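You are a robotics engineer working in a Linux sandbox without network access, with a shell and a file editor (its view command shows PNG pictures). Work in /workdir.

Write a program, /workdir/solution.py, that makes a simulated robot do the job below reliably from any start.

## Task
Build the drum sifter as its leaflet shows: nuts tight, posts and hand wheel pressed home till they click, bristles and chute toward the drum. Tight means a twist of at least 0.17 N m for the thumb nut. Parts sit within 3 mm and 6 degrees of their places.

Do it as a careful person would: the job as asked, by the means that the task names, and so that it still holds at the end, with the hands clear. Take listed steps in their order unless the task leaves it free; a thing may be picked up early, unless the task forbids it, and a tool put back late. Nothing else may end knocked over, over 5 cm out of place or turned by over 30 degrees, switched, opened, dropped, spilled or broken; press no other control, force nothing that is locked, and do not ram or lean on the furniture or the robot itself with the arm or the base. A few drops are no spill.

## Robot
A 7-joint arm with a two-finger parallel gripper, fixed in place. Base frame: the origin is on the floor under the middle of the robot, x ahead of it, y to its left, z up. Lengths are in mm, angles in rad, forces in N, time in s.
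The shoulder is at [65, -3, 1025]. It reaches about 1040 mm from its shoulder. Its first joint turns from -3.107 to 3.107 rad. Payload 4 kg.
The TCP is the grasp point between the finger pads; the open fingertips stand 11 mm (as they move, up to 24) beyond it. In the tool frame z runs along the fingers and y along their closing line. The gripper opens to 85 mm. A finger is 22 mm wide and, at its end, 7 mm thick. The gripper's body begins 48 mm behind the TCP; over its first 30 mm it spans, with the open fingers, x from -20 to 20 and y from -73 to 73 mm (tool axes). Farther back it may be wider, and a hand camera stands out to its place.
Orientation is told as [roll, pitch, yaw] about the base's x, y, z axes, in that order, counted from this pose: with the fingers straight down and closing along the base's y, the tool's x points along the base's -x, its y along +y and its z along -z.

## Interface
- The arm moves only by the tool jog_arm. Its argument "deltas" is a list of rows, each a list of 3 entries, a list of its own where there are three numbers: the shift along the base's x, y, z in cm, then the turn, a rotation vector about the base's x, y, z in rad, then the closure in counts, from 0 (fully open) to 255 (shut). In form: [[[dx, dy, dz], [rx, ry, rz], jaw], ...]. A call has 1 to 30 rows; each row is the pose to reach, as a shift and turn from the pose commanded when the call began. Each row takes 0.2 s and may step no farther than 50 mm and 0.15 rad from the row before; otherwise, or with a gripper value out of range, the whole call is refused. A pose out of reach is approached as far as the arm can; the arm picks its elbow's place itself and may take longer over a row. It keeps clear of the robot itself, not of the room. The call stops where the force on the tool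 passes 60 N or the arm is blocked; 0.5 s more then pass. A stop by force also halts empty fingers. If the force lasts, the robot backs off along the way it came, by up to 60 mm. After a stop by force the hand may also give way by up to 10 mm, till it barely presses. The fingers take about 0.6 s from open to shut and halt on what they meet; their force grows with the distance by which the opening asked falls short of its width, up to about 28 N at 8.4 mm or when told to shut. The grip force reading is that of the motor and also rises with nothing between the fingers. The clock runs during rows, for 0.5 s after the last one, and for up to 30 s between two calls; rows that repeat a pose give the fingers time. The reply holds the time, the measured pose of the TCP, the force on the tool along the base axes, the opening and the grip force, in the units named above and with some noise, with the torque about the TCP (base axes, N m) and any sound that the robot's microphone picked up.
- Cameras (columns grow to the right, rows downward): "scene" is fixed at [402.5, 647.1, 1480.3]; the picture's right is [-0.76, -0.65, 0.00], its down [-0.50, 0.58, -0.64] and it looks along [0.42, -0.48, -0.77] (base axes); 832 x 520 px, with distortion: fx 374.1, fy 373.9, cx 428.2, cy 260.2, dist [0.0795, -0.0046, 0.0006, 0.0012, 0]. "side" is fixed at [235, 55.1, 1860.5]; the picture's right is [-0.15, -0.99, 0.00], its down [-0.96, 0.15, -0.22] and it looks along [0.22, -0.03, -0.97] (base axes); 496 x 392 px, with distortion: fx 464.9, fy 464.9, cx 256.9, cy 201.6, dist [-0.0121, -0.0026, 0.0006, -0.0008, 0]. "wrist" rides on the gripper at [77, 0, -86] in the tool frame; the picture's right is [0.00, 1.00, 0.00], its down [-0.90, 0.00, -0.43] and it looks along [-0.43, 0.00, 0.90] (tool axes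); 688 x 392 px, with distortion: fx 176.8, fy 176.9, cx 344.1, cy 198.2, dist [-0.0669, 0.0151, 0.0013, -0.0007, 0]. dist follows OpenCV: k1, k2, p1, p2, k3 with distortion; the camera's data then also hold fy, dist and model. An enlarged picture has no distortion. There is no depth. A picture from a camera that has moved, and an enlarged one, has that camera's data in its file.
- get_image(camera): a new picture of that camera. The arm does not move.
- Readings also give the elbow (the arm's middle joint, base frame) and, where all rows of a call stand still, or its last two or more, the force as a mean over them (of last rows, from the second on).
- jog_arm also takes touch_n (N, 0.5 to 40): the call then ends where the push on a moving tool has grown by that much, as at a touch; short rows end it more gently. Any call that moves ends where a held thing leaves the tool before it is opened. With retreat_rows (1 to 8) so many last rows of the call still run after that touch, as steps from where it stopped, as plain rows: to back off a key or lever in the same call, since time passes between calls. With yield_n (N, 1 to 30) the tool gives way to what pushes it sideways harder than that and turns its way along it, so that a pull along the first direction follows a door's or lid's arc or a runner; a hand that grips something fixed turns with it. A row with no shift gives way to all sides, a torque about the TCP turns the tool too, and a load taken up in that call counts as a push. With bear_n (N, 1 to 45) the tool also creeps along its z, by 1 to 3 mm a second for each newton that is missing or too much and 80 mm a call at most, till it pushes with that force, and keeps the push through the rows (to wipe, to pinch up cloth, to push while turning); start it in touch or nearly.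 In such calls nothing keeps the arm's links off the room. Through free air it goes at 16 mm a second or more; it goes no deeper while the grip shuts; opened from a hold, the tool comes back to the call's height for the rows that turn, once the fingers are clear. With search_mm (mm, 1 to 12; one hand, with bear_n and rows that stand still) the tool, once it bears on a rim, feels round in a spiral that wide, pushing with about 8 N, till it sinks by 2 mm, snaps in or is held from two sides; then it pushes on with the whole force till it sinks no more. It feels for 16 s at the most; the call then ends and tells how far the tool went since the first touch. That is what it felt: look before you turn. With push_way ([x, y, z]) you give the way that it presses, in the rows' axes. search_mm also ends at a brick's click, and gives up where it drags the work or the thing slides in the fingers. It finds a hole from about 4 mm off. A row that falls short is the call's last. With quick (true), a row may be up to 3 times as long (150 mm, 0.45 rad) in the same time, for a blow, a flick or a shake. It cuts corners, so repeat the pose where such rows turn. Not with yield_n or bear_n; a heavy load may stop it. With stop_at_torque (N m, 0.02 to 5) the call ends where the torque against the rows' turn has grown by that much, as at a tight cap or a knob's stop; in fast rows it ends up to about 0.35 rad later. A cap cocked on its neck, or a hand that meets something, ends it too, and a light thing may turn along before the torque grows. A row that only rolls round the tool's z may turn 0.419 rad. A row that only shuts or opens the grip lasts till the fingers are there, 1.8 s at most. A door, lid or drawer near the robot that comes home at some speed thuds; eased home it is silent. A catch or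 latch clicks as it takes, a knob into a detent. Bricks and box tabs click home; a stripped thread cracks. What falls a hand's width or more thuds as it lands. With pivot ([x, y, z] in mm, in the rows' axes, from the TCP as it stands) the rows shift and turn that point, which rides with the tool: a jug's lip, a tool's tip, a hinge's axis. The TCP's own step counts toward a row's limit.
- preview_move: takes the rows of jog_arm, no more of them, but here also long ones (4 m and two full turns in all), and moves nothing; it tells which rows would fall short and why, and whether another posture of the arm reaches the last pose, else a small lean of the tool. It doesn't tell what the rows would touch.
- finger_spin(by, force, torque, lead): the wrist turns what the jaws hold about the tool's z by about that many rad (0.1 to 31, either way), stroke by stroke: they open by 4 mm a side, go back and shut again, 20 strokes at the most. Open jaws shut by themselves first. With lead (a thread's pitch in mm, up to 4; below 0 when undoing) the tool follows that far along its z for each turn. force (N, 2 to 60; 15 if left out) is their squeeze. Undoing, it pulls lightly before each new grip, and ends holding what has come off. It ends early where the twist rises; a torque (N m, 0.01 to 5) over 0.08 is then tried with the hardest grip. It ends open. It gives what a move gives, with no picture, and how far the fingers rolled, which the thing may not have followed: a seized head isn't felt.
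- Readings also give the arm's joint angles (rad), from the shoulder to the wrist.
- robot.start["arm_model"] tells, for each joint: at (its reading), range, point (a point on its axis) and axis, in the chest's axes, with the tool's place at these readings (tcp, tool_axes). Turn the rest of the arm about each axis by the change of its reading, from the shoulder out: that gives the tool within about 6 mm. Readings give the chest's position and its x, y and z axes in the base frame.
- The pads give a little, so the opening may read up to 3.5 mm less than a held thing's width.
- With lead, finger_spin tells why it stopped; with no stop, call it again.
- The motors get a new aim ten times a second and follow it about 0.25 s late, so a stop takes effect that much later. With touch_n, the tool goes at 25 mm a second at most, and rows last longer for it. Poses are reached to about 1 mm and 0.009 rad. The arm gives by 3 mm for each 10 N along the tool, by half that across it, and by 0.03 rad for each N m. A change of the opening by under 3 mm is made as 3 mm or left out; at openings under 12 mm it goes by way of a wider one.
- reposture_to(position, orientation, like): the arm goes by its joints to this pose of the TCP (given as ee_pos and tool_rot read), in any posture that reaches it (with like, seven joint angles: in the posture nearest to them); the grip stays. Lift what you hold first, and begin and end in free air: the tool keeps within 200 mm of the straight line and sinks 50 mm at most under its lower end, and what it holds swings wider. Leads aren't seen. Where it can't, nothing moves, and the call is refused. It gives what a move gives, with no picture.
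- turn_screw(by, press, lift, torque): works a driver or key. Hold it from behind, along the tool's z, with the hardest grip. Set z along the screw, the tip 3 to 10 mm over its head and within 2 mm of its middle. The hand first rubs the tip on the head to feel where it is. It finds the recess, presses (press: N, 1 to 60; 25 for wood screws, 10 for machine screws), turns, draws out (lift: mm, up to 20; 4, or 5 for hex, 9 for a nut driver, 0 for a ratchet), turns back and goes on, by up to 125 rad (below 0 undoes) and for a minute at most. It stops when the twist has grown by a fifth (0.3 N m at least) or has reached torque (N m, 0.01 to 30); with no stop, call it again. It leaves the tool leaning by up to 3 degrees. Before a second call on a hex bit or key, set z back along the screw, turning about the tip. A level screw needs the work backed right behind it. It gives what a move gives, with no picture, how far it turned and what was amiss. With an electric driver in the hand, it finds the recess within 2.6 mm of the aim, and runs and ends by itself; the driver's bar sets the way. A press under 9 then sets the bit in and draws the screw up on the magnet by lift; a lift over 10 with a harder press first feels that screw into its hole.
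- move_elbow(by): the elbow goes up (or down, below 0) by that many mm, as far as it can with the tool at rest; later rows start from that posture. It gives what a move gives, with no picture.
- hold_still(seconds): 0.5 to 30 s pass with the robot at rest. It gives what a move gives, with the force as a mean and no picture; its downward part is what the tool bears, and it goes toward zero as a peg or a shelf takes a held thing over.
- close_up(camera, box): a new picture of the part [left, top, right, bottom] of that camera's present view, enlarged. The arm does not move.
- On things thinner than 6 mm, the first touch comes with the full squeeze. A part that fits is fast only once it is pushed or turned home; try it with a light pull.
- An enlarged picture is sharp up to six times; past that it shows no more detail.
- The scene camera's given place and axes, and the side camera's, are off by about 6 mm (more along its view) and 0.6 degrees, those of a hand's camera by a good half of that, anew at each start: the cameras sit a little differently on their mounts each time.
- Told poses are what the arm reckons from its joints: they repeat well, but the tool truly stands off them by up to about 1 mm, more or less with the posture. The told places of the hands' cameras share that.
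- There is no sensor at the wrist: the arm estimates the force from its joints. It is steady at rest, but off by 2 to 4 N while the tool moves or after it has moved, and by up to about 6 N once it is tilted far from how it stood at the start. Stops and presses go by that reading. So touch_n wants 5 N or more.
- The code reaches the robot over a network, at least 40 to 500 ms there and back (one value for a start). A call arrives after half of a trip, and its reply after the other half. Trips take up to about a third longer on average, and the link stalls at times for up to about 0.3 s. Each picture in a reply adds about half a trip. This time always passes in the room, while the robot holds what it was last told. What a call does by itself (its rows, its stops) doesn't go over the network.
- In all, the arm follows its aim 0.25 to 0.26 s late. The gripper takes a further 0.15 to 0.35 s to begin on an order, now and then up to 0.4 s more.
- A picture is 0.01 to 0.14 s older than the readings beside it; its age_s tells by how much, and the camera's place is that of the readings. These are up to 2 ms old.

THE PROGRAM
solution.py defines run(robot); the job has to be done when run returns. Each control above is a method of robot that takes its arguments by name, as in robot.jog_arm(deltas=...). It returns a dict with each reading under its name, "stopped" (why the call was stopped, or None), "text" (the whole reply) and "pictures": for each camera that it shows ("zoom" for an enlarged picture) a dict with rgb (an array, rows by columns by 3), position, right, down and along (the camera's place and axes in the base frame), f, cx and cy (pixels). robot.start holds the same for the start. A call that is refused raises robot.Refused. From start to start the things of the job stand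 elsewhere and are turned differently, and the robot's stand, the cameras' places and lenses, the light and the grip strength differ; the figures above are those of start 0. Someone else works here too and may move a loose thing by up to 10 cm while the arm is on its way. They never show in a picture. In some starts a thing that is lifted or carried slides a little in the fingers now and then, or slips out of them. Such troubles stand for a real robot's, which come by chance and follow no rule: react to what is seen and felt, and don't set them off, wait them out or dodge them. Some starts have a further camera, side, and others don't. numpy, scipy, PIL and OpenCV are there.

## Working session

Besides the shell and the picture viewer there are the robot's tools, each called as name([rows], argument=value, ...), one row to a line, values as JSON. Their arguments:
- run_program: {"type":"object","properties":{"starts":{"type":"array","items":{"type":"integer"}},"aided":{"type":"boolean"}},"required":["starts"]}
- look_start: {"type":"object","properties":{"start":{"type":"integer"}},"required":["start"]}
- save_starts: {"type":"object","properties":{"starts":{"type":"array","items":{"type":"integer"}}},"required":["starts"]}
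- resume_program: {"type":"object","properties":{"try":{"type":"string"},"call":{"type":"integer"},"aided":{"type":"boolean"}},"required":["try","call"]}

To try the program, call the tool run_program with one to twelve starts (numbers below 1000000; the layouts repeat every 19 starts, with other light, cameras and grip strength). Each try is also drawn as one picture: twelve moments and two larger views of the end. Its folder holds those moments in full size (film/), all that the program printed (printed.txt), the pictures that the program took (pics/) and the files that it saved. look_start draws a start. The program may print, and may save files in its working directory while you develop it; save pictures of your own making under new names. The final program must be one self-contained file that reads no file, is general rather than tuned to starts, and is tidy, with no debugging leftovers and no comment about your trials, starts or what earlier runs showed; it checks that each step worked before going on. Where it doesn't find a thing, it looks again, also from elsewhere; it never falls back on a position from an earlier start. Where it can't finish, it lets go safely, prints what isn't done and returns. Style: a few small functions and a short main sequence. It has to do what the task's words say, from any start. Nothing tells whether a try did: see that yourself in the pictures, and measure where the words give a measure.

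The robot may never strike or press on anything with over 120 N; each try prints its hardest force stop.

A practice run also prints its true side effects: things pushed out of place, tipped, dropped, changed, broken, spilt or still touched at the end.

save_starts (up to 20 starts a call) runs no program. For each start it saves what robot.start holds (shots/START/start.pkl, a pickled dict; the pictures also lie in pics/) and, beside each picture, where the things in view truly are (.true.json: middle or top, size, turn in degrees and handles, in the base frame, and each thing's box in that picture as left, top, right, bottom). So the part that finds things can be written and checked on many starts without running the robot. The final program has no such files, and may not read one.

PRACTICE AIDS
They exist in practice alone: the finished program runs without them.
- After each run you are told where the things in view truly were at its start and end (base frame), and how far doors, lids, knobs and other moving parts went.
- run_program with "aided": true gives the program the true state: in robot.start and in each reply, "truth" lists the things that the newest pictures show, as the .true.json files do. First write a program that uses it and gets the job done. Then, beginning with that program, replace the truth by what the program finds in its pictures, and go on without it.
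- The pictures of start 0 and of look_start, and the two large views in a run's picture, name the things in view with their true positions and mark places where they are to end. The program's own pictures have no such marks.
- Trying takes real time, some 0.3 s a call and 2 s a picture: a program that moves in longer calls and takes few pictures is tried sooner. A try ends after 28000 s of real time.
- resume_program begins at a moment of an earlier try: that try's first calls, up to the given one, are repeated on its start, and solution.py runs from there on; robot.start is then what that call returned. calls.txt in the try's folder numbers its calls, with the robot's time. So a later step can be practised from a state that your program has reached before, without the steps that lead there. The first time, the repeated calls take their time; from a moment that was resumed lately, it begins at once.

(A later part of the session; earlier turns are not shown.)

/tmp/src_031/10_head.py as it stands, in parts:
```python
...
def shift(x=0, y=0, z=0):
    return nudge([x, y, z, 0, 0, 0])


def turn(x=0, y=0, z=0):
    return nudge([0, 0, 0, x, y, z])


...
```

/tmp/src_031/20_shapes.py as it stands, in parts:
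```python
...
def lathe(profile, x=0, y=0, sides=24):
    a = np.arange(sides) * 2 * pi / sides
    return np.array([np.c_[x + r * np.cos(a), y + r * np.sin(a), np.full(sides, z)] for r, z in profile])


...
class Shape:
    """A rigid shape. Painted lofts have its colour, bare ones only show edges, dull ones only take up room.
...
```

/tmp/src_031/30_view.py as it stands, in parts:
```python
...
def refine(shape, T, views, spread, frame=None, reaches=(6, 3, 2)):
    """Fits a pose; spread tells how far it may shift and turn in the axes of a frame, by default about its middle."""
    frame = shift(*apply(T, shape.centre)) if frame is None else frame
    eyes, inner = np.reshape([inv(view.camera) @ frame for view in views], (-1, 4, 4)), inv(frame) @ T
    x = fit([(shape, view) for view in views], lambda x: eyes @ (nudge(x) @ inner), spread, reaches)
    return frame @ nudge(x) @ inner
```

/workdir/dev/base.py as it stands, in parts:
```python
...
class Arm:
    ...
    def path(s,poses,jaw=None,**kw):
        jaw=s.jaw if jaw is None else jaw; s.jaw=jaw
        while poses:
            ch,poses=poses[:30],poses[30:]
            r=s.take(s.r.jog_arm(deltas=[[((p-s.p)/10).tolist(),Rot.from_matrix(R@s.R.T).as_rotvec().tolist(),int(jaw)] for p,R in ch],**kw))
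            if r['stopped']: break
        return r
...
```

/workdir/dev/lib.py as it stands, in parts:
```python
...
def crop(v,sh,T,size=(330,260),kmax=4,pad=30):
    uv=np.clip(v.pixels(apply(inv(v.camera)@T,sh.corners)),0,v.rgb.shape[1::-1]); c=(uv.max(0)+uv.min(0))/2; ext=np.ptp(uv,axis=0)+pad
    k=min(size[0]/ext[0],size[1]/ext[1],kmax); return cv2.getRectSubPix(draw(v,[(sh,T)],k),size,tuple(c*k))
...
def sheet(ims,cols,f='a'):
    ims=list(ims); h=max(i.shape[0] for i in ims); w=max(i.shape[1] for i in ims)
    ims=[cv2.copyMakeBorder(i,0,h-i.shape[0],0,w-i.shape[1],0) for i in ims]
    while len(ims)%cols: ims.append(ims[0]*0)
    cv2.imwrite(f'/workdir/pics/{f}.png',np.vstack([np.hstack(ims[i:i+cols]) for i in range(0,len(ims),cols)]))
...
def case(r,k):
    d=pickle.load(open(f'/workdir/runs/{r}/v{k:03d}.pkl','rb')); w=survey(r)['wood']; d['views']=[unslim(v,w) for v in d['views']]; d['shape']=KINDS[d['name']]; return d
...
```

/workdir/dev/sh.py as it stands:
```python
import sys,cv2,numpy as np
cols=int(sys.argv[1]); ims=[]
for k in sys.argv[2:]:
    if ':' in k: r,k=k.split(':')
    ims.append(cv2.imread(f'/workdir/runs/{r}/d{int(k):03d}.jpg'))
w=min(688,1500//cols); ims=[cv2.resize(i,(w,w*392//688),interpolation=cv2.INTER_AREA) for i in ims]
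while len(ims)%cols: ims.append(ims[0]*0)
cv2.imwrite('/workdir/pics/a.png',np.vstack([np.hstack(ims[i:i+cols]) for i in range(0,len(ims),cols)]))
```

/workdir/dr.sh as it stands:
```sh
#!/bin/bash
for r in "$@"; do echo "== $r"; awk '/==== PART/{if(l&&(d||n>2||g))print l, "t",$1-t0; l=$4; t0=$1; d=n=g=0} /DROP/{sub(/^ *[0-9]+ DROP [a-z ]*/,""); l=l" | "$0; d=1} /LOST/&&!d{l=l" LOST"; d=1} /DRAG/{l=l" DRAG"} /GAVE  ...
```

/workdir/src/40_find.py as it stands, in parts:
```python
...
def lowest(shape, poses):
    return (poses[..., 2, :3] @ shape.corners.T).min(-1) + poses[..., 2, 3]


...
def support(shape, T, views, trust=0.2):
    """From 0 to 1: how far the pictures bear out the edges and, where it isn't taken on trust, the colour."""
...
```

run_program(starts=[120,121,126,127,131,137,154])

```text
start 120: the program ran to its end; ended at 995 s after 511 calls; force stops 0; side effects: none; picture: runs/032_start120/film.png
truly, at the start (base frame, mm): long catch pan middle [350.0, 176.0, 755.0], turned -97.0 degrees; short catch pan middle [346.0, 42.0, 755.0], turned -98.0 degrees; drum stand middle [555.0, 455.0, 799.0], turned -90.0 degrees; axle keeper middle [390.0, 526.0, 746.0], turned -90.0 degrees; drum stand middle [555.0, 405.0, 799.0], turned -90.0 degrees; axle keeper middle [440.0, 298.0, 755.0], turned 2.0 degrees; mesh drum middle [310.0, -184.0, 802.0], turned -179.0 degrees; drum brush middle [510.0, -152.0, 758.0], turned -88.0 degrees; feed hopper middle [278.0, 364.0, 763.0], turned -65.0 degrees; thumb nut middle [655.0, 351.0, 747.0], turned -143.0 degrees; thumb nut middle [641.0, 222.0, 747.0], turned 70.0 degrees; thumb nut middle [687.0, 402.0, 747.0], turned -128.0 degrees; thumb nut middle [337.0, 481.0, 747.0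], turned -166.0 degrees; hand wheel middle [451.0, -276.0, 752.0], turned 143.0 degrees; metal post middle [614.0, -98.0, 824.0], turned -88.0 degrees; metal post middle [616.0, -148.0, 824.0], turned -88.0 degrees
truly, at the end (base frame, mm): long catch pan middle [524.0, 131.0, 773.0], turned -90.0 degrees; short catch pan middle [525.0, 24.0, 773.0], turned 90.0 degrees; drum stand middle [652.0, 294.0, 749.0], turned -92.0 degrees; axle keeper middle [390.0, 526.0, 746.0], turned -90.0 degrees; drum stand middle [525.0, -25.0, 808.0], turned -90.0 degrees; axle keeper middle [440.0, 298.0, 755.0], turned 2.0 degrees; mesh drum middle [310.0, -184.0, 802.0], turned -179.0 degrees; drum brush middle [579.0, 94.0, 905.0], turned -90.0 degrees; feed hopper middle [526.0, 202.0, 907.0], turned -90.0 degrees; thumb nut middle [705.0, 343.0, 747.0], turned -107.0 degrees; thumb nut middle [641.0, 222.0, 747.0], turned 70.0 degrees; thumb nut middle [687.0, 402.0, 747.0], turned -128.0 degrees; thumb nut middle [337.0, 481.0, 747.0], turned -166.0 degrees; hand wheel middle [451.0, -276.0, 752.0], turned 143.0 degrees; metal post middle [593.0, 35.0, 833.0], turned -105.0 degrees; metal post middle [585.0, 215.0, 833.0], turned -48.0 degrees
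Not done: the stand and all after it.
robot s 995 real 1017

start 121: the program ran to its end; ended at 2228 s after 1017 calls; force stops 0; side effects: none; picture: runs/032_start121/film.png
truly, at the start (base frame, mm): long catch pan middle [364.0, 189.0, 755.0], turned -86.0 degrees; short catch pan middle [317.0, 34.0, 755.0], turned 120.0 degrees; drum stand middle [555.0, 455.0, 799.0], turned -90.0 degrees; axle keeper middle [447.0, 396.0, 755.0], turned -85.0 degrees; drum stand middle [555.0, 405.0, 799.0], turned -90.0 degrees; axle keeper middle [409.0, 529.0, 746.0], turned -119.0 degrees; mesh drum middle [349.0, -195.0, 802.0], turned 178.0 degrees; drum brush middle [716.0, -340.0, 749.0], turned 169.0 degrees; feed hopper middle [302.0, 356.0, 762.0], turned 2.0 degrees; thumb nut middle [510.0, 297.0, 756.0], turned 170.0 degrees; thumb nut middle [698.0, 351.0, 747.0], turned 1.0 degrees; thumb nut middle [641.0, 334.0, 747.0], turned -133.0 degrees; thumb nut middle [644.0, 32.0, 747.0], turned 113.0 degrees; hand wheel middle [760.0, -195.0, 752.0], turned 165.0 degrees; metal post middle [608.0, -105.0, 824.0], turned -90.0 degrees; metal post middle [608.0, -155.0, 824.0], turned -90.0 degrees
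truly, at the end (base frame, mm): long catch pan middle [525.0, 130.0, 773.0], turned -90.0 degrees; short catch pan middle [525.0, 23.0, 773.0], turned -90.0 degrees; drum stand middle [525.0, -25.0, 808.0], turned -90.0 degrees; axle keeper middle [526.0, 215.0, 864.0], turned -90.0 degrees; drum stand middle [525.0, 215.0, 808.0], turned -90.0 degrees; axle keeper middle [524.0, -26.0, 864.0], turned -90.0 degrees; mesh drum middle [525.0, 82.0, 852.0], turned -180.0 degrees; drum brush middle [716.0, -340.0, 749.0], turned 169.0 degrees; feed hopper middle [302.0, 356.0, 762.0], turned 2.0 degrees; thumb nut middle [552.0, -25.0, 883.0], turned 23.0 degrees; thumb nut middle [498.0, -25.0, 883.0], turned -47.0 degrees; thumb nut middle [552.0, 215.0, 883.0], turned 118.0 degrees; thumb nut middle [548.0, 12.0, 773.0], turned -106.0 degrees; hand wheel middle [687.0, -179.0, 752.0], turned -53.0 degrees; metal post middle [593.0, 35.0, 833.0], turned 6.0 degrees; metal post middle [641.0, 125.0, 747.0], turned 4.0 degrees
Not done: the nut and all after it.
Not done: the wheel and all after it.
Not done: the post and all after it.
robot s 2228 real 2021

start 126: the program ran to its end; ended at 2984 s after 1220 calls; force stops 0; side effects: none; picture: runs/032_start126/film.png
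truly, at the start (base frame, mm): long catch pan middle [350.0, 228.0, 755.0], turned -11.0 degrees; short catch pan middle [346.0, 91.0, 755.0], turned -105.0 degrees; drum stand middle [541.0, 519.0, 799.0], turned -85.0 degrees; axle keeper middle [588.0, 354.0, 755.0], turned 83.0 degrees; drum stand middle [545.0, 469.0, 799.0], turned -85.0 degrees; axle keeper middle [446.0, 383.0, 755.0], turned 74.0 degrees; mesh drum middle [341.0, -132.0, 802.0], turned -172.0 degrees; drum brush middle [483.0, -100.0, 758.0], turned -91.0 degrees; feed hopper middle [332.0, 444.0, 787.0], turned -8.0 degrees; thumb nut middle [722.0, 429.0, 747.0], turned -152.0 degrees; thumb nut middle [508.0, 589.0, 747.0], turned 6.0 degrees; thumb nut middle [665.0, 381.0, 747.0], turned -77.0 degrees; thumb nut middle [394.0, 611.0, 747.0], turned -164.0 degrees; hand wheel middle [464.0, -261.0, 752.0], turned 175.0 degrees; metal post middle [590.0, -52.0, 824.0], turned -91.0 degrees; metal post middle [589.0, -102.0, 824.0], turned -91.0 degrees
truly, at the end (base frame, mm): long catch pan middle [526.0, 181.0, 773.0], turned -90.0 degrees; short catch pan middle [525.0, 76.0, 773.0], turned -90.0 degrees; drum stand middle [526.0, 266.0, 808.0], turned -90.0 degrees; axle keeper middle [525.0, 26.0, 864.0], turned 90.0 degrees; drum stand middle [525.0, 25.0, 808.0], turned -90.0 degrees; axle keeper middle [525.0, 266.0, 864.0], turned -90.0 degrees; mesh drum middle [526.0, 136.0, 852.0], turned 180.0 degrees; drum brush middle [483.0, -100.0, 758.0], turned -91.0 degrees; feed hopper middle [332.0, 444.0, 787.0], turned -8.0 degrees; thumb nut middle [552.0, 25.0, 883.0], turned -98.0 degrees; thumb nut middle [552.0, 265.0, 883.0], turned 13.0 degrees; thumb nut middle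 [498.0, 26.0, 883.0], turned 102.0 degrees; thumb nut middle [498.0, 266.0, 883.0], turned -48.0 degrees; hand wheel middle [347.0, 227.0, 752.0], turned 125.0 degrees; metal post middle [608.0, -115.0, 756.0], turned -60.0 degrees; metal post middle [593.0, 205.0, 833.0], turned 12.0 degrees
Not done: the wheel and all after it.
Not done: the post and all after it.
Not done: the post and all after it.
Not done: the post and all after it.
robot s 2984 real 3009

start 127: the program ran to its end; ended at 1912 s after 916 calls; force stops 0; side effects: none; picture: runs/032_start127/film.png
truly, at the start (base frame, mm): long catch pan middle [341.0, 145.0, 755.0], turned 85.0 degrees; short catch pan middle [325.0, 28.0, 755.0], turned -89.0 degrees; drum stand middle [555.0, 405.0, 799.0], turned -90.0 degrees; axle keeper middle [675.0, 298.0, 746.0], turned 167.0 degrees; drum stand middle [555.0, 355.0, 799.0], turned -90.0 degrees; axle keeper middle [528.0, 453.0, 746.0], turned -80.0 degrees; mesh drum middle [324.0, -211.0, 802.0], turned 179.0 degrees; drum brush middle [502.0, -206.0, 758.0], turned -90.0 degrees; feed hopper middle [327.0, 349.0, 787.0], turned 16.0 degrees; thumb nut middle [665.0, 382.0, 747.0], turned 47.0 degrees; thumb nut middle [753.0, 396.0, 747.0], turned -80.0 degrees; thumb nut middle [494.0, 250.0, 756.0], turned 146.0 degrees; thumb nut middle [643.0, 99.0, 747.0], turned -88.0 degrees; hand wheel middle [753.0, -288.0, 752.0], turned -108.0 degrees; metal post middle [608.0, -155.0, 824.0], turned -90.0 degrees; metal post middle [608.0, -205.0, 824.0], turned -90.0 degrees
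truly, at the end (base frame, mm): long catch pan middle [526.0, 82.0, 773.0], turned -90.0 degrees; short catch pan middle [526.0, -24.0, 773.0], turned 90.0 degrees; drum stand middle [524.0, 166.0, 808.0], turned -90.0 degrees; axle keeper middle [525.0, -75.0, 864.0], turned 90.0 degrees; drum stand middle [524.0, -76.0, 808.0], turned -90.0 degrees; axle keeper middle [525.0, 166.0, 864.0], turned -90.0 degrees; mesh drum middle [524.0, 35.0, 852.0], turned 0.0 degrees; drum brush middle [579.0, 45.0, 904.0], turned 90.0 degrees; feed hopper middle [525.0, 152.0, 907.0], turned -90.0 degrees; thumb nut middle [498.0, -75.0, 883.0], turned -63.0 degrees; thumb nut middle [552.0, 165.0, 883.0], turned 177.0 degrees; thumb nut middle [552.0, -75.0, 883.0], turned 12.0 degrees; thumb nut middle [498.0, 165.0, 883.0], turned 149.0 degrees; hand wheel middle [524.0, -107.0, 852.0], turned 180.0 degrees; metal post middle [593.0, 105.0, 833.0], turned -171.0 degrees; metal post middle [465.0, 165.0, 833.0], turned 12.0 degrees
robot s 1912 real 1741

start 131: the program ran to its end; ended at 2136 s after 877 calls; force stops 0; side effects: none; picture: runs/032_start131/film.png
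truly, at the start (base frame, mm): long catch pan middle [387.0, 114.0, 755.0], turned -59.0 degrees; short catch pan middle [391.0, -37.0, 755.0], turned -98.0 degrees; drum stand middle [605.0, 405.0, 799.0], turned -90.0 degrees; axle keeper middle [695.0, 477.0, 746.0], turned -17.0 degrees; drum stand middle [605.0, 355.0, 799.0], turned -90.0 degrees; axle keeper middle [569.0, 279.0, 755.0], turned -119.0 degrees; mesh drum middle [374.0, -238.0, 802.0], turned -180.0 degrees; drum brush middle [533.0, -227.0, 758.0], turned -98.0 degrees; feed hopper middle [391.0, 311.0, 787.0], turned 4.0 degrees; thumb nut middle [322.0, 298.0, 747.0], turned 32.0 degrees; thumb nut middle [517.0, 490.0, 747.0], turned 155.0 degrees; thumb nut middle [733.0, 290.0, 747.0], turned -107.0 degrees; thumb nut middle [425.0, 464.0, 747.0], turned 69.0 degrees; hand wheel middle [685.0, -360.0, 752.0], turned 3.0 degrees; metal post middle [658.0, -155.0, 824.0], turned -90.0 degrees; metal post middle [658.0, -205.0, 824.0], turned -90.0 degrees
truly, at the end (base frame, mm): long catch pan middle [574.0, 81.0, 773.0], turned -90.0 degrees; short catch pan middle [576.0, -25.0, 773.0], turned 90.0 degrees; drum stand middle [574.0, 165.0, 808.0], turned -90.0 degrees; axle keeper middle [574.0, -75.0, 864.0], turned -90.0 degrees; drum stand middle [575.0, -75.0, 808.0], turned -90.0 degrees; axle keeper middle [574.0, 165.0, 864.0], turned -90.0 degrees; mesh drum middle [574.0, 33.0, 852.0], turned 0.0 degrees; drum brush middle [688.0, -126.0, 755.0], turned -88.0 degrees; feed hopper middle [575.0, 153.0, 907.0], turned -90.0 degrees; thumb nut middle [548.0, 165.0, 883.0], turned -84.0 degrees; thumb nut middle [548.0, -75.0, 883.0], turned 73.0 degrees; thumb nut middle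 [602.0, -75.0, 883.0], turned -152.0 degrees; thumb nut middle [602.0, 165.0, 883.0], turned -63.0 degrees; hand wheel middle [683.0, -342.0, 758.0], turned -35.0 degrees; metal post middle [643.0, -15.0, 833.0], turned -119.0 degrees; metal post middle [515.0, 165.0, 833.0], turned 143.0 degrees
Not done: the wheel and all after it.
Not done: the brush and all after it.
robot s 2136 real 1774

start 137: the program ran to its end; ended at 1940 s after 927 calls; force stops 0; side effects: none; picture: runs/032_start137/film.png
truly, at the start (base frame, mm): long catch pan middle [404.0, 204.0, 755.0], turned -89.0 degrees; short catch pan middle [389.0, 82.0, 755.0], turned -89.0 degrees; drum stand middle [606.0, 488.0, 799.0], turned -93.0 degrees; axle keeper middle [710.0, 462.0, 746.0], turned -157.0 degrees; drum stand middle [604.0, 439.0, 799.0], turned -93.0 degrees; axle keeper middle [487.0, 380.0, 755.0], turned 171.0 degrees; mesh drum middle [375.0, -143.0, 802.0], turned -179.0 degrees; drum brush middle [552.0, -101.0, 758.0], turned -90.0 degrees; feed hopper middle [375.0, 431.0, 787.0], turned 14.0 degrees; thumb nut middle [457.0, 532.0, 751.0], turned 28.0 degrees; thumb nut middle [549.0, 394.0, 756.0], turned -128.0 degrees; thumb nut middle [526.0, 452.0, 756.0], turned -27.0 degrees; thumb nut middle [625.0, 552.0, 747.0], turned -124.0 degrees; hand wheel middle [820.0, -162.0, 752.0], turned 172.0 degrees; metal post middle [658.0, -49.0, 824.0], turned -90.0 degrees; metal post middle [658.0, -99.0, 824.0], turned -90.0 degrees
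truly, at the end (base frame, mm): long catch pan middle [575.0, 182.0, 773.0], turned 90.0 degrees; short catch pan middle [574.0, 75.0, 773.0], turned 90.0 degrees; drum stand middle [575.0, 266.0, 808.0], turned 90.0 degrees; axle keeper middle [574.0, 266.0, 864.0], turned 90.0 degrees; drum stand middle [575.0, 25.0, 808.0], turned -90.0 degrees; axle keeper middle [574.0, 25.0, 864.0], turned 90.0 degrees; mesh drum middle [575.0, 135.0, 852.0], turned 0.0 degrees; drum brush middle [626.0, -77.0, 758.0], turned -30.0 degrees; feed hopper middle [375.0, 431.0, 787.0], turned 14.0 degrees; thumb nut middle [602.0, 25.0, 883.0], turned 88.0 degrees; thumb nut middle [548.0, 265.0, 883.0], turned 119.0 degrees; thumb nut middle [602.0, 265.0, 883.0], turned -144.0 degrees; thumb nut middle [548.0, 25.0, 883.0], turned 81.0 degrees; hand wheel middle [574.0, -7.0, 852.0], turned 180.0 degrees; metal post middle [635.0, 265.0, 833.0], turned -121.0 degrees; metal post middle [515.0, 265.0, 833.0], turned -48.0 degrees
Not done: the post and all after it.
robot s 1940 real 1791

start 154: the program ran to its end; ended at 1219 s after 547 calls; force stops 0; side effects: none; picture: runs/032_start154/film.png
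truly, at the start (base frame, mm): long catch pan middle [173.0, 364.0, 755.0], turned -148.0 degrees; short catch pan middle [298.0, 292.0, 755.0], turned -39.0 degrees; drum stand middle [141.0, 714.0, 799.0], turned -45.0 degrees; axle keeper middle [224.0, 809.0, 746.0], turned -109.0 degrees; drum stand middle [177.0, 679.0, 799.0], turned -45.0 degrees; axle keeper middle [327.0, 766.0, 746.0], turned 85.0 degrees; mesh drum middle [436.0, 102.0, 802.0], turned -144.0 degrees; drum brush middle [626.0, 161.0, 758.0], turned 163.0 degrees; feed hopper middle [67.0, 480.0, 787.0], turned 44.0 degrees; thumb nut middle [26.0, 725.0, 747.0], turned 150.0 degrees; thumb nut middle [119.0, 562.0, 756.0], turned 111.0 degrees; thumb nut middle [-30.0, 583.0, 747.0], turned 3.0 degrees; thumb nut middle [204.0, 252.0, 747.0], turned 165.0 degrees; hand wheel middle [738.0, 388.0, 752.0], turned 168.0 degrees; metal post middle [552.0, 338.0, 824.0], turned -43.0 degrees; metal post middle [589.0, 304.0, 824.0], turned -43.0 degrees
truly, at the end (base frame, mm): long catch pan middle [348.0, 463.0, 773.0], turned 135.0 degrees; short catch pan middle [424.0, 387.0, 773.0], turned -45.0 degrees; drum stand middle [223.0, 812.0, 749.0], turned -37.0 degrees; axle keeper middle [264.0, 864.0, 746.0], turned -126.0 degrees; drum stand middle [290.0, 523.0, 808.0], turned -45.0 degrees; axle keeper middle [327.0, 766.0, 746.0], turned 85.0 degrees; mesh drum middle [436.0, 102.0, 802.0], turned -144.0 degrees; drum brush middle [626.0, 161.0, 758.0], turned 162.0 degrees; feed hopper middle [67.0, 480.0, 787.0], turned 44.0 degrees; thumb nut middle [26.0, 725.0, 747.0], turned 150.0 degrees; thumb nut middle [135.0, 570.0, 756.0], turned 113.0 degrees; thumb nut middle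 [-30.0, 583.0, 747.0], turned 3.0 degrees; thumb nut middle [204.0, 252.0, 747.0], turned 165.0 degrees; hand wheel middle [738.0, 388.0, 752.0], turned 168.0 degrees; metal post middle [175.0, 364.0, 747.0], turned -150.0 degrees; metal post middle [332.0, 566.0, 833.0], turned 59.0 degrees
Not done: the stand and all after it.
Not done: the post and all after it.
robot s 1219 real 1123
```

```bash
cd /workdir; ./dr.sh 032_start120 032_start121 032_start126 032_start127 032_start131 032_start137 032_start154 | sed -E 's/( p[0-9]{4}){4,}/ pBAN../g' | cut -c1-230; cat dev/gu.py
```

```text
== 032_start120
long p3 | 10/13 at [-36.0, -0.0] h 53 t 68
stand p0 | 10/19 at [-248.6, -1.3] h 58.5 p43 | 10/30 at [-265.8, -18.6] h 50.6 p178 p176 pBAN.. GAVEUP t 154
post p0 | 7/22 at [216.0, 132.4] h 57.7 p96 p95 t 93
post p0 | 1/11 at [191.9, 90.0] h 50 p0 t 81
brush p7 | 8/22 at [225.5, 86.0] h 50 p16 t 189
hopper p13 | 5/23 at [-279.7, -176.4] h 94.1 p8
== 032_start121
long p7 | 8/13 at [-27.9, -26.5] h 78 p4 t 118
stand p0 | 1/33 at [-359.7, 28.3] h 50 p0 t 96
drum p4 | 10/20 at [85.6, -116.8] h 98.2 p0 | 6/13 at [67.5, -47.9] h 169 p0 t 150
keeper p16 | 10/15 at [-146.2, -1.9] h 170 p1040 p43 p8 t 132
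nut p74 p14 | 9/22 at [-261.2, -30.2] h 50 p4110 p370 p4110 p380 p4110 p387 p4110 p401 p4110 p376 p4110 p397 p2030 p46 | 3/27 at [-52.2, -180.5] h 50.9 p3110 p314 GAVEUP 
nut p14 LOST p12 t 74
nut p14 | 11/15 at [120.0, -27.0] h 171 p4 | 11/22 at [81.4, -156.0] h 50 p2 t 227
nut p9 | 6/36 at [-206.0, -143.1] h 50 p13 t 97
wheel p22 | 3/30 at [332.4, 212.3] h 74.9 GAVEUP t 268
post p2 | 11/22 at [37.3, 124.1] h 50 pBAN.. 
post p2 | 6/29 at [302.8, -34.9] h 50 p63 p1130 t 148
post p2
== 032_start126
long p11 | 3/19 at [-79.2, -138.6] h 61.1 p9 | 8/17 at [-51.3, -119.7] h 58.7 p3 t 151
stand p0 | 2/28 at [-313.7, -2.8] h 50 p0 t 109
stand p1 LOST t 71
drum p4 p8 p6 t 154
keeper p19 | 1/31 at [-209.2, 62.7] h 50 p19 t 97
keeper p16 | 9/18 at [-249.3, -2.3] h 86.5 p9 t 88
nut p2 | 1/21 at [-465.8, -130.4] h 50 p2 t 92
nut p84 p7 p0 | 2/23 at [-105.4, -174.0] h 50 p1 t 150
nut p13 | 2/24 at [-251.1, 119.1] h 50 p14 t 98
nut p79 p12 p1 t 102
wheel p25 | 6/26 at [316.1, -82.3] h 51.8 p24 p26 p1020 p365 p3 p26 GAVEUP t 757
post p2 | 6/23 at [199.3, 102.0] h 97.3 pBAN.. p209
post p2 | 2/29 at [363.4, 52.7] h 50 p2 p28 GAVEUP t 443
post p2 | 9/22 at [289.8, 60.0] h 50 pBAN.. p
== 032_start127
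short p23 | 3/35 at [-5.8, -183.2] h 85.9 p23 t 97
stand p0 | 5/28 at [-261.6, -59.0] h 70 p54 p63 t 108
stand p0 | 8/16 at [-210.5, 10.9] h 114 p0 t 92
drum p4 | 5/18 at [173.7, -141.1] h 99.8 p6 t 104
keeper p21 p107 p106 | 11/47 at [-243.4, -40.9] h 68.4 p16 t 127
nut p90 p22 p3 | 8/22 at [-220.4, -108.1] h 66 p2140 p447 p2140 p353 p2140 p345 p1070 p67 | 7/27 at [-165.0, -179.3] h 51.7 p1060 p29 p4 t 286
post p2 | 10/16 at [-17.4, 97.0] h 62 p2 t 78
post p2 | 7/29 at [365.3, 23.5] h 50 p742 p95 p2 t 124
brush p11 | 10/24 at [222.5, 100.1] h 58 p13 p15 p35 p5 t 156
hopper p1 | 7/25 at [-331.4, -51.4] h 48.9 p37
== 032_start131
stand p0 | 3/28 at [-291.4, -16.8] h 52.4 p0 t 109
drum p4 | 5/20 at [192.9, -157.9] h 99.7 p3 t 107
keeper p23 | 7/36 at [-370.4, -15.2] h 50 p20 t 115
nut p5 | 7/32 at [-303.1, -84.1] h 55.7 p0 t 92
nut p78 p6 p1 t 107
wheel p23 | 3/29 at [403.4, 64.3] h 79.5 GAVEUP t 323
post p2 | 11/28 at [173.3, -126.1] h 50 p1020 p270 p69 t 181
brush p11 | 10/22 at [180.0, 119.6] h 81.2 pBAN.. p87 DRAG p1030 p1030 p1030 p86 DRAG p1010 p1010 p169 DRAG pBAN.. p10
hopper p1 | 10/23 at [-265.1, 18.8] h 49 p22 | 5/20 at [-218.7, 46.2] h 51.2 p5
== 032_start137
stand p1 | 5/18 at [-327.5, 7.4] h 52.1 p39 t 131
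drum p4 p0 | 1/6 at [8.3, -0.3] h 103 p0 | 1/7 at [7.3, -0.6] h 109 p0 p3 t 251
keeper p91 p22 p6 | 3/27 at [-65.0, -134.0] h 56.2 p11 t 131
nut p81 p9 | 8/22 at [-285.3, -80.3] h 50 p7 t 86
nut p3040 p67 p0 t 96
wheel p20 | 1/26 at [306.0, 243.7] h 55.6 p19 p14 t 199
post p2 | 11/26 at [130.8, 123.7] h 56.3 p21 t 111
post p2 | 5/16 at [235.6, 88.2] h 50 GAVEUP
== 032_start154
long p1 | 2/19 at [-89.4, -196.1] h 93.7 p1 | 4/19 at [-89.3, -149.1] h 93.7 p1 t 154
short p12 | 8/34 at [-0.2, -124.3] h 51.1 p12 | 3/39 at [-28.9, -129.8] h 53.2 p1 | 11/17 at [62.5, -51.1] h 76.5 p6 t 169
stand p1 | 9/32 at [-293.0, 66.4] h 50 p2180 p150 p1030 p519 p1030 p527 p1030 p535 pBAN.. GAVEUP t 208
post p0 | 6/11 at [81.6, 67.3] h 76 p1010 p293 pBAN.. p311 DRAG p1010 p323 p1010 p304 | 2/32 at [45.6, 110.4] h 70 p1010 p333 p1010 p343 p1020 p342
from lib import *
import re
ims=[]
for r in sys.argv[1:]:
    L=open(f'/workdir/runs/{r}/log.txt').read().split('\n'); Tb=inv(survey(r)['base']); last=None
    for l in L:
        if '==== PART' in l: name=l.split('PART')[1].split('|')[0]; last=None
        if ' found ' in l and 'pics [' in l and 'base' not in l and not l.endswith('[]') and 'hover' not in l: last=l
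        if 'GAVE UP' in l and last:
            k=eval(last.split('pics')[1]); d=case(r,k[0]); T,s=max(d['found'],key=lambda f:f[1]); sh=d['shape']
            if T is None: T=d['was']
            print(len(ims),r,k,name,'s %.2f'%s,middles(sh,Tb@T).round(),'low %.0f'%lowest(sh,Tb@T),'z',(Tb@T)[:3,2].round(2),'y',(Tb@T)[:3,1].round(2))
            ims.append(label(cv2.resize(cv2.imread(f'/workdir/runs/{r}/d{k[0]:03d}.jpg'),(375,214),interpolation=cv2.INTER_AREA),'                                   #%d'%len(ims)))
sheet(ims,4)
```

```bash
cd /workdir/dev; python3 gu.py 032_start120 032_start121 032_start126 032_start131 032_start137 032_start154
```

```text
0 032_start120 [45, 46]  stand <-120.0 0.0 18.0  s 0.62 [-199.  127.    8.] low -1 z [-1.    0.04 -0.  ] y [-0.04 -1.   -0.  ]
1 032_start121 [124, 125]  nut <-120.0 -27.0 130.0  s 0.78 [-83. -96.  11.] low -0 z [-0.4   0.92  0.  ] y [ 0.92  0.4  -0.  ]
2 032_start121 [181, 182]  wheel <141.0 0.0 112.0  s 0.16 [510. -78.  50.] low 26 z [0.02 0.95 0.31] y [ 0.39  0.28 -0.88]
3 032_start121 [194, 195]  post <-120.0 60.0 18.0  s 0.55 [-31. 117.   7.] low 0 z [-1.   -0.07  0.  ] y [ 0.07 -1.   -0.  ]
4 032_start126 [205, 206]  wheel <141.0 0.0 112.0  s 0.17 [ -98. -169.   19.] low -2 z [ 0.43 -0.67  0.6 ] y [ 0.83  0.02 -0.56]
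5 032_start126 [218, 219]  post <-120.0 60.0 18.0  s 0.43 [124. 111.   7.] low -0 z [-1.    0.06  0.  ] y [ 0. -0.  1.]
6 032_start126 [246, 247]  post <-120.0 -60.0 18.0  s 0.12 [-55. -56.  72.] low 3 z [0.49 0.07 0.87] y [ 0.85 -0.27 -0.46]
7 032_start126 [269, 270]  post <60.0 68.0 18.0  s 0.53 [261.  84.  16.] low 9 z [-0.5   0.86  0.  ] y [ 0.86  0.5  -0.  ]
8 032_start131 [124, 125]  wheel <141.0 0.0 112.0  s 0.18 [405. 101.  32.] low 8 z [-1.    0.01  0.  ] y [ 0. -0.  1.]
9 032_start131 [175, 176]  brush <0.0 68.0 156.0  s 0.57 [174. 113.  15.] low -1 z [-0.02  0.32  0.95] y [-0.07  0.95 -0.32]
10 032_start137 [220, 221]  post <60.0 68.0 18.0  s 0.33 [215.  17.   2.] low -5 z [ 0.51  0.86 -0.  ] y [ 0.86 -0.51 -0.  ]
11 032_start154 [65, 66]  stand <120.0 0.0 18.0  s 0.67 [-372.  157.    9.] low 0 z [-0.99 -0.13  0.  ] y [ 0.13 -0.99 -0.  ]
12 032_start154 [127, 128]  post <60.0 68.0 18.0  s 0.40 [ 27. 124.   7.] low 0 z [-1.   -0.02 -0.  ] y [-0.02  1.    0.  ]
```

View /workdir/pics/a.png

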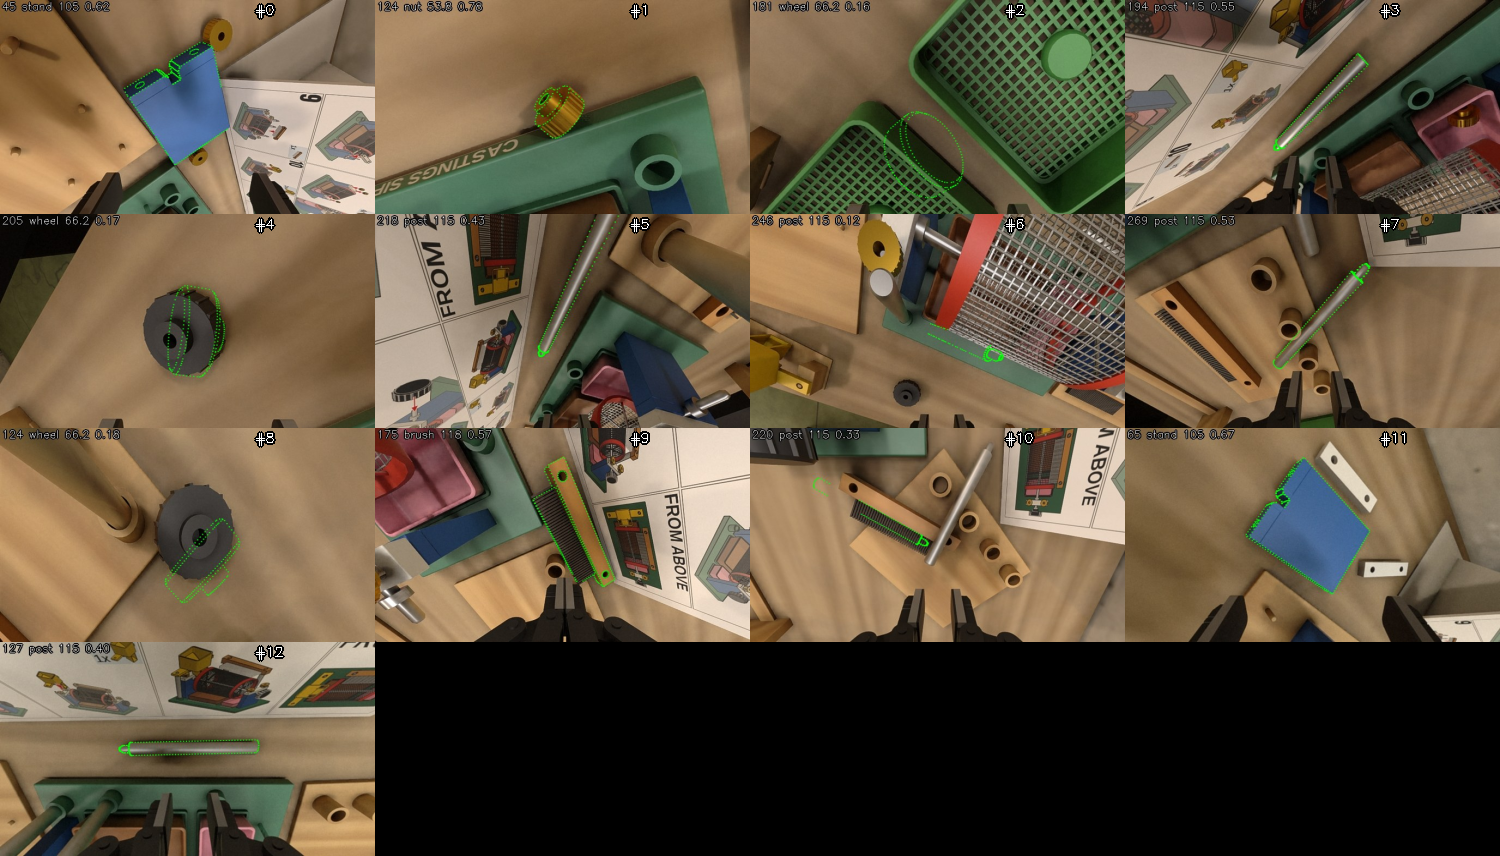

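```bash
cd /workdir/dev; sed -n 30,80p lib.py; cat gap.py; cd ..; grep -h "found wheel" runs/032_start12[16]/log.txt runs/032_start13[17]/log.txt | cut -c1-150
```

```text
    cv2.imwrite(f'/workdir/pics/{f}.png',np.vstack([np.hstack(ims[i:i+cols]) for i in range(0,len(ims),cols)]))
KINDS={k.name:k.shape for k in KIT}; KINDS['base']=BASE
def unslim(d,wood):
    v=View(dict(rgb=d['rgb'],f=d['f'],cx=d['middle'][0],cy=d['middle'][1],position=d['told'][:3,3],right=d['told'][:3,0],down=d['told'][:3,1],along=d['told'][:3,2]),inv(d['told'])@d['camera'],wood)
    v.screens=d['screens'].astype(float); v.fingers=d.get('fingers',len(hand(18).walls)); return v
def survey(r): return pickle.load(open(f'/workdir/runs/{r}/survey.pkl','rb'))
def case(r,k):
    d=pickle.load(open(f'/workdir/runs/{r}/v{k:03d}.pkl','rb')); w=survey(r)['wood']; d['views']=[unslim(v,w) for v in d['views']]; d['shape']=KINDS[d['name']]; return d
def F(a): return '<%.1f %.1f %.1f | %.3f %.3f %.3f>' % (*a[:3, 3], *rotvec(a))
from pl import *
class Fake:
    def grip(s,w): pass
    def slide(s,*a,**k): pass
    pose=np.eye(4)
import lib
for L in map(int,sys.argv[1:]):
    b=bench_of(L); print(L,'leaflet',place_of(inv(b.base.pose)@b.leaflet.pose).round(),'base',place_of(b.base.pose).round())
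    for idx,T0 in [(12,turn(y=pi/2)),(5,turn(z=pi/2)),(7,turn())]:
        for n,p in enumerate(b.parts):
            if n<idx: p.pose,p.mounted=b.base.pose@p.place,True
        p=b.parts[idx]; b.arm=Fake(); b.travel=lambda T:False; w=[7,9,11.6][[12,5,7].index(idx)]
        for x,y in [(0,84.5+w),(0,113),(0,140-w),(100,84.5+w),(100,140-w),(0,-84.5-w)]:
            T=shift(x,y,0)@T0@shift(*-p.shape.centre); p.pose=b.base.pose@shift(z=-lowest(p.shape,T))@T; t=time.time()
            c=choose_move(b,p,0,False).cost; out=[]
            lib.log=lambda *a: out.append((b.base.pose[:3,:3].T@place_of(a[1])).round().tolist()) if a[0]=='DRAG' else 0
            if c>BAN: drag(b,p)
            print(p.kind.name[:4],x,y,round(c),out,round(time.time()-t),flush=True)
        b=bench_of(L)
  126 found wheel None [0.58] <758.6 -196.1 742.0 | 0.000 0.000 -1.217> moved  pics []
 1539 found wheel 66.2 [0.57, 0.61] <760.3 -196.3 740.3 | 0.000 0.000 -1.217> moved [1.7, -0.3, -1.7] pics [169, 170]
 1547 found wheel hover [0.73] <759.4 -197.1 741.0 | -0.000 0.000 -2.263> moved [-0.9, -0.8, 0.6] pics [171]
 1573 found wheel 66.2 [0.17, 0.01] <685.9 -203.8 744.6 | -0.359 -0.063 -0.579> moved [-49.6, 40.2, 2.9] pics [172, 173]
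 1588 found wheel 260 [0.36, 0.01] <686.5 -178.8 733.9 | 0.000 0.000 2.369> moved [-49.5, 60.8, -6.9] pics [174, 175, 176]
 1600 found wheel 66.2 [0.23, 0.23] <686.4 -179.7 735.5 | 0.000 0.000 2.328> moved [1.2, -2.7, -4.1] pics [177, 178]
 1674 found wheel None [0.28] <681.7 -177.5 755.3 | 0.000 -0.000 -0.333> moved [-3.4, -0.5, 15.7] pics []
 1700 found wheel 66.2 [0.16, 0.11] <678.4 -176.8 761.9 | -0.962 0.605 -2.164> moved [6.3, -0.9, 1.9] pics [179, 180]
 1773 found wheel None [0.15] <479.4 -407.7 771.7 | -1.268 -1.112 1.112> moved [-214.7, -228.5, 3.9] pics []
 1800 found wheel 66.2 [0.16, 0.09] <434.0 -415.7 785.3 | -1.204 0.817 -1.688> moved [-21.1, -9.9, 17.5] pics [181, 182]
  130 found wheel None [0.62] <465.2 -262.3 739.6 | 0.000 0.000 -1.314> moved  pics []
 1336 found wheel 66.2 [0.49, 0.49] <464.7 -262.2 740.1 | -0.000 0.000 -1.309> moved [-0.5, 0.1, 0.4] pics [148, 149]
 1345 found wheel hover [0.75] <464.5 -261.6 740.4 | 0.000 0.000 1.308> moved [-0.1, 0.5, 0.3] pics [150]
 1374 found wheel 66.2 [0.48, 0.07] <452.4 -196.4 749.4 | 0.000 -0.000 -0.676> moved [10.1, -25.8, 6.1] pics [151, 152]
 1383 found wheel 66.2 [0.55, 0.59] <452.5 -196.7 749.1 | 0.000 0.000 -0.662> moved [0.2, -0.3, -0.3] pics [153, 154]
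 1390 found wheel hover [0.77] <452.4 -196.3 749.4 | 0.000 -0.000 1.169> moved [-0.1, 0.4, 0.3] pics [155]
 1430 found wheel 66.2 [0.55, 0.13] <352.5 223.3 739.1 | 0.000 -0.000 0.255> moved [2.3, -4.7, -3.4] pics [157, 158]
 1438 found wheel hover [0.62] <353.5 224.0 740.3 | 0.000 -0.000 0.775> moved [1.0, 0.6, 1.2] pics [159]
 1465 found wheel 66.2 [0.06, 0.01] <316.3 -160.6 764.5 | -0.605 -0.329 1.842> moved [-52.3, -21.4, 18.1] pics [160, 161]
 1481 found wheel 260 [0.46, 0.02] <280.3 -193.9 765.0 | -2.297 2.143 0.000> moved [-81.4, -55.6, -4.2] pics [162, 163, 164]
 1492 found wheel 66.2 [0.36, 0.37] <279.8 -193.6 765.7 | -2.256 2.186 0.000> moved [-0.4, 0.3, 0.7] pics [165, 166]
 1505 found wheel hover [0.43] <281.1 -193.2 765.6 | -1.609 2.698 0.000> moved [1.2, 0.4, -0.2] pics [167]
 1540 found wheel 66.2 [0.45, 0.47] <347.9 240.4 764.7 | 0.829 1.407 -0.829> moved [2.9, 2.0, -0.6] pics [169, 170]
 1554 found wheel hover [0.43] <348.5 241.9 765.1 | 0.818 1.412 -0.818> moved [0.8, 1.6, 0.4] pics [171]
 1790 found wheel 66.2 [0.12, 0.0] <399.4 293.4 772.5 | -0.124 1.567 0.124> moved [56.0, 26.7, 9.2] pics [187, 188]
 1808 found wheel 260 [0.5, 0.01] <418.2 332.6 742.3 | 0.000 -0.000 1.274> moved [62.5, 64.0, -8.6] pics [189, 190, 191]
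 1821 found wheel 66.2 [0.32, 0.33] <418.7 332.7 742.2 | 0.000 0.000 1.211> moved [0.4, 0.1, -0.1] pics [192, 193]
 1831 found wheel hover [0.3] <417.7 332.8 743.2 | 0.000 0.000 -1.405> moved [-1.0, 0.1, 1.1] pics [194]
 1874 found wheel 66.2 [0.27, 0.23] <352.1 224.9 736.7 | 0.000 -0.000 -1.012> moved [1.2, -2.6, 1.4] pics [196, 197]
 1889 found wheel 260 [0.54, 0.45] <349.8 228.3 765.3 | -2.384 2.047 0.000> moved [-1.1, 0.8, 5.0] pics [198, 199, 200]
 1900 found wheel 66.2 [0.25, 0.26] <350.1 229.1 764.8 | 2.317 -2.121 -0.000> moved [0.3, 0.9, -0.6] pics [201, 202]
 1971 found wheel None [0.19] <374.2 226.1 767.1 | -2.125 0.196 2.125> moved [12.2, 0.1, 14.2] pics []
 1992 found wheel 66.2 [0.18, 0.14] <351.0 255.5 760.8 | 1.371 1.096 -1.371> moved [-13.7, 15.0, -6.3] pics [203, 204]
 2064 found wheel None [0.0] <349.8 253.1 754.0 | 1.570 0.044 0.044> moved [-11.4, 12.2, -13.0] pics []
 2085 found wheel 66.2 [0.17, 0.0] <365.0 248.2 750.9 | -1.034 -0.823 2.637> moved [6.1, 2.3, 4.4] pics [205, 206]
  143 found wheel None [0.46] <681.2 -358.9 744.5 | 0.000 -0.000 2.074> moved  pics []
 1118 found wheel 66.2 [0.56, 0.58] <682.8 -360.1 740.0 | 0.000 -0.000 2.076> moved [1.6, -1.2, -4.5] pics [112, 113]
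 1128 found wheel hover [0.75] <683.2 -360.8 740.1 | 0.000 -0.000 0.769> moved [0.3, -0.7, 0.1] pics [114]
 1159 found wheel 66.2 [0.27, 0.04] <679.7 -339.6 742.4 | 0.024 0.247 -0.346> moved [47.1, 17.2, 1.1] pics [115, 116]
 1176 found wheel 260 [0.48, 0.03] <681.6 -335.8 739.9 | 0.270 -0.173 1.065> moved [46.0, 18.1, -1.5] pics [117, 118, 119]
 1188 found wheel 66.2 [0.28, 0.3] <680.4 -338.5 741.2 | 0.155 -0.092 1.074> moved [-0.8, -2.0, -0.6] pics [120, 121]
 1277 found wheel None [0.0] <678.8 -341.6 777.7 | -1.185 2.910 0.000> moved [-2.3, -2.9, 11.1] pics []
 1308 found wheel 66.2 [0.24, 0.0] <679.8 -344.9 783.5 | -2.931 -1.132 -0.000> moved [0.9, -3.4, 5.8] pics [122, 123]
 1399 found wheel None [0.0] <678.6 -340.9 744.9 | 0.000 -0.000 -0.061> moved [-0.2, 0.7, -7.8] pics []
 1430 found wheel 66.2 [0.18, 0.0] <672.7 -373.0 771.8 | 0.011 2.217 2.217> moved [-5.8, -19.7, 14.4] pics [124, 125]
  122 found wheel None [0.53] <820.7 -162.1 740.8 | 0.000 -0.000 2.589> moved  pics []
 1242 found wheel 66.2 [0.59, 0.62] <819.5 -162.5 741.7 | 0.000 0.000 2.567> moved [-1.2, -0.4, 0.9] pics [153, 154]
 1248 found wheel hover [0.7] <819.2 -162.4 741.1 | 0.000 0.000 3.088> moved [-0.3, 0.2, -0.5] pics [155]
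 1270 found wheel 66.2 [0.65, 0.68] <820.6 -162.5 740.9 | -0.000 -0.000 3.071> moved [1.3, -0.8, 0.5] pics [156, 157]
 1279 found wheel hover [0.71] <820.4 -162.4 741.0 | 0.000 -0.000 -0.077> moved [-0.2, 0.1, 0.1] pics [158]
 1304 found wheel 66.2 [0.48, 0.14] <476.2 -109.7 740.0 | 0.000 -0.000 0.632> moved [-7.6, -5.7, -12.0] pics [159, 160]
 1310 found wheel hover [0.63] <476.1 -110.1 741.2 | 0.000 -0.000 2.457> moved [-0.1, -0.4, 1.1] pics [161]
```

```bash
cd /workdir; python3 dev/sh.py 3 032_start121:177 178 032_start126:165 171 192 194 201 202 032_start131:120
```

```text
(no output)
```

View /workdir/pics/a.png

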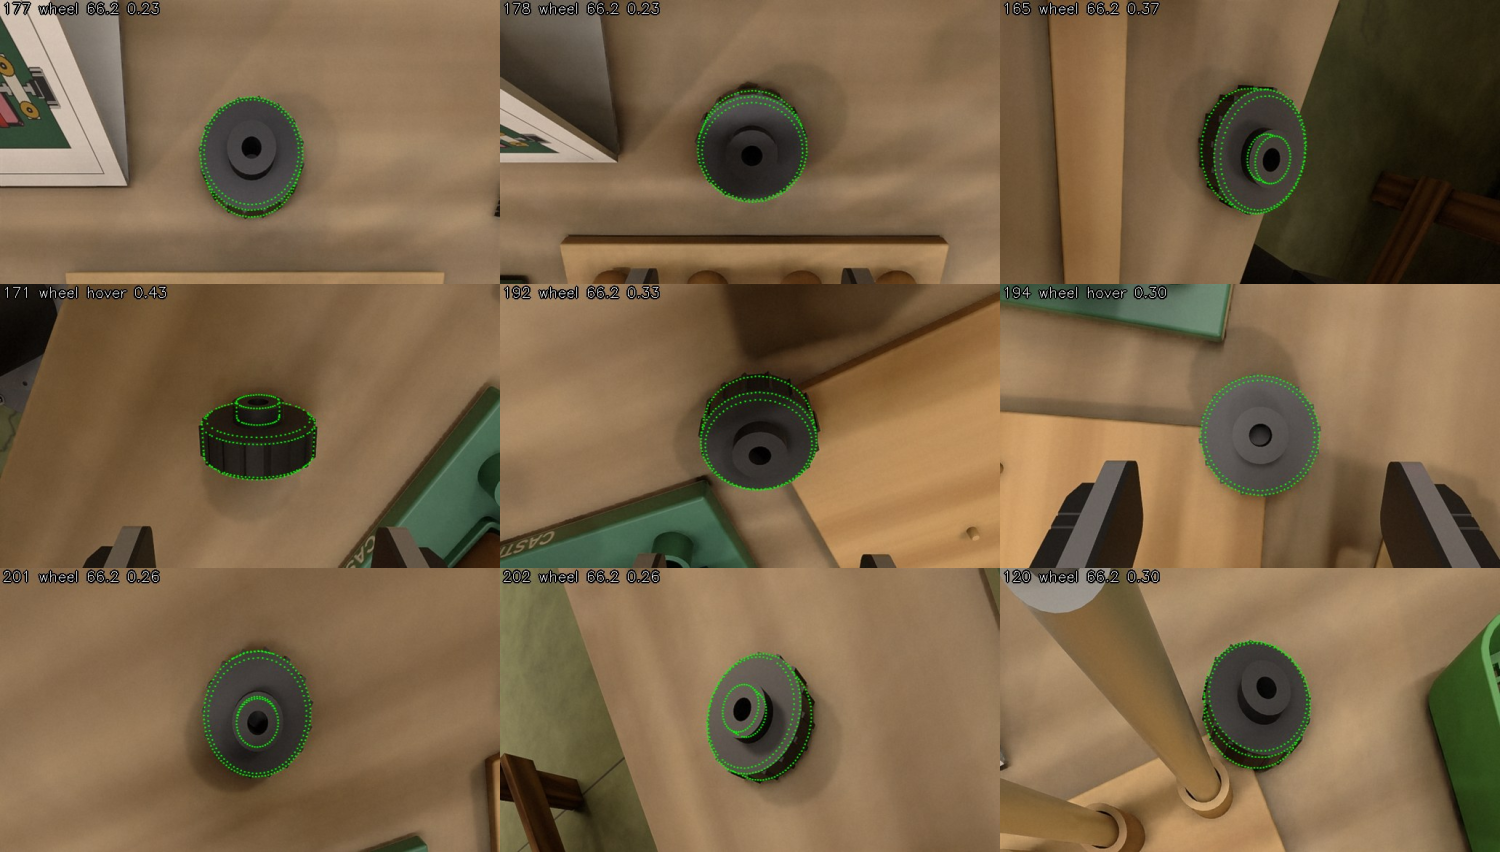

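```bash
cd /workdir/dev; cat > /tmp/wf.py <<'E'
import sys; sys.path.insert(0,'/workdir/dev')
from lib import *
C=[]
for r,k,flip in [('032_start121',177,1),('032_start126',201,0),('032_start126',165,0),('032_start126',192,1),('032_start131',120,1),('030_start61',129,1),('032_start126',169,0),('032_start121',169,0),('032_start137',153,0),('032_start126',148,0),('032_start131',112,0)]:
    d=case(r,k); T=max(d['found'],key=lambda f:f[1])[0]
    if flip: T=T@shift(z=32)@turn(x=pi)
    C.append([d['views'],T])
def make(p):
    b,h,hz,R,top,c,cz=p
    return Shape('black',[lathe([(b,.3),(b,0),(h,0),(h,hz),(R,hz),(R,top-cz),(R-c,top),(0,top)],sides=32)])
def ev(p,upd=False):
    s=make(p); o=[]
    for c in C:
        T=refine(s,c[1],c[0],[2,2,2,.02,.02,0],reaches=(5,3,2)); o.append(support(s,T,c[0]))
        if upd: c[1]=T
    return np.array(o)
p=np.array([4.2,10,7,23.5,25,2,2]); ev(p,True); best=ev(p,True); print(best)
for st in (.8,.4):
  for i in range(7):
    for sg in (1,-1):
        while True:
            q=p.copy(); q[i]+=sg*st; e=ev(q)
            if e.mean()>best.mean()+.001: p,best=q,e; ev(p,True)
            else: break
  print(p,best,flush=True)
s=make(p); print([round(lowest(s,c[1]),1) for c in C])
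sheet([crop(v,s,c[1],(250,220),3) for c in C for v in c[0]][:18],6)
E
python3 /tmp/wf.py
```

```text
[0.303 0.291 0.38  0.342 0.296 0.424 0.445 0.493 0.571 0.384 0.487]
[ 3.4 10.   7.8 24.3 24.2  2.   2. ] [0.367 0.4   0.474 0.451 0.456 0.494 0.452 0.616 0.552 0.464 0.604]
[ 3.  10.   7.8 24.3 24.2  2.   2. ] [0.375 0.434 0.506 0.46  0.442 0.545 0.428 0.632 0.571 0.454 0.575]
[np.float64(739.0), np.float64(737.3), np.float64(738.4), np.float64(746.8), np.float64(740.5), np.float64(747.3), np.float64(739.5), np.float64(740.7), np.float64(742.7), np.float64(740.4), np.float64(740.3)]
```

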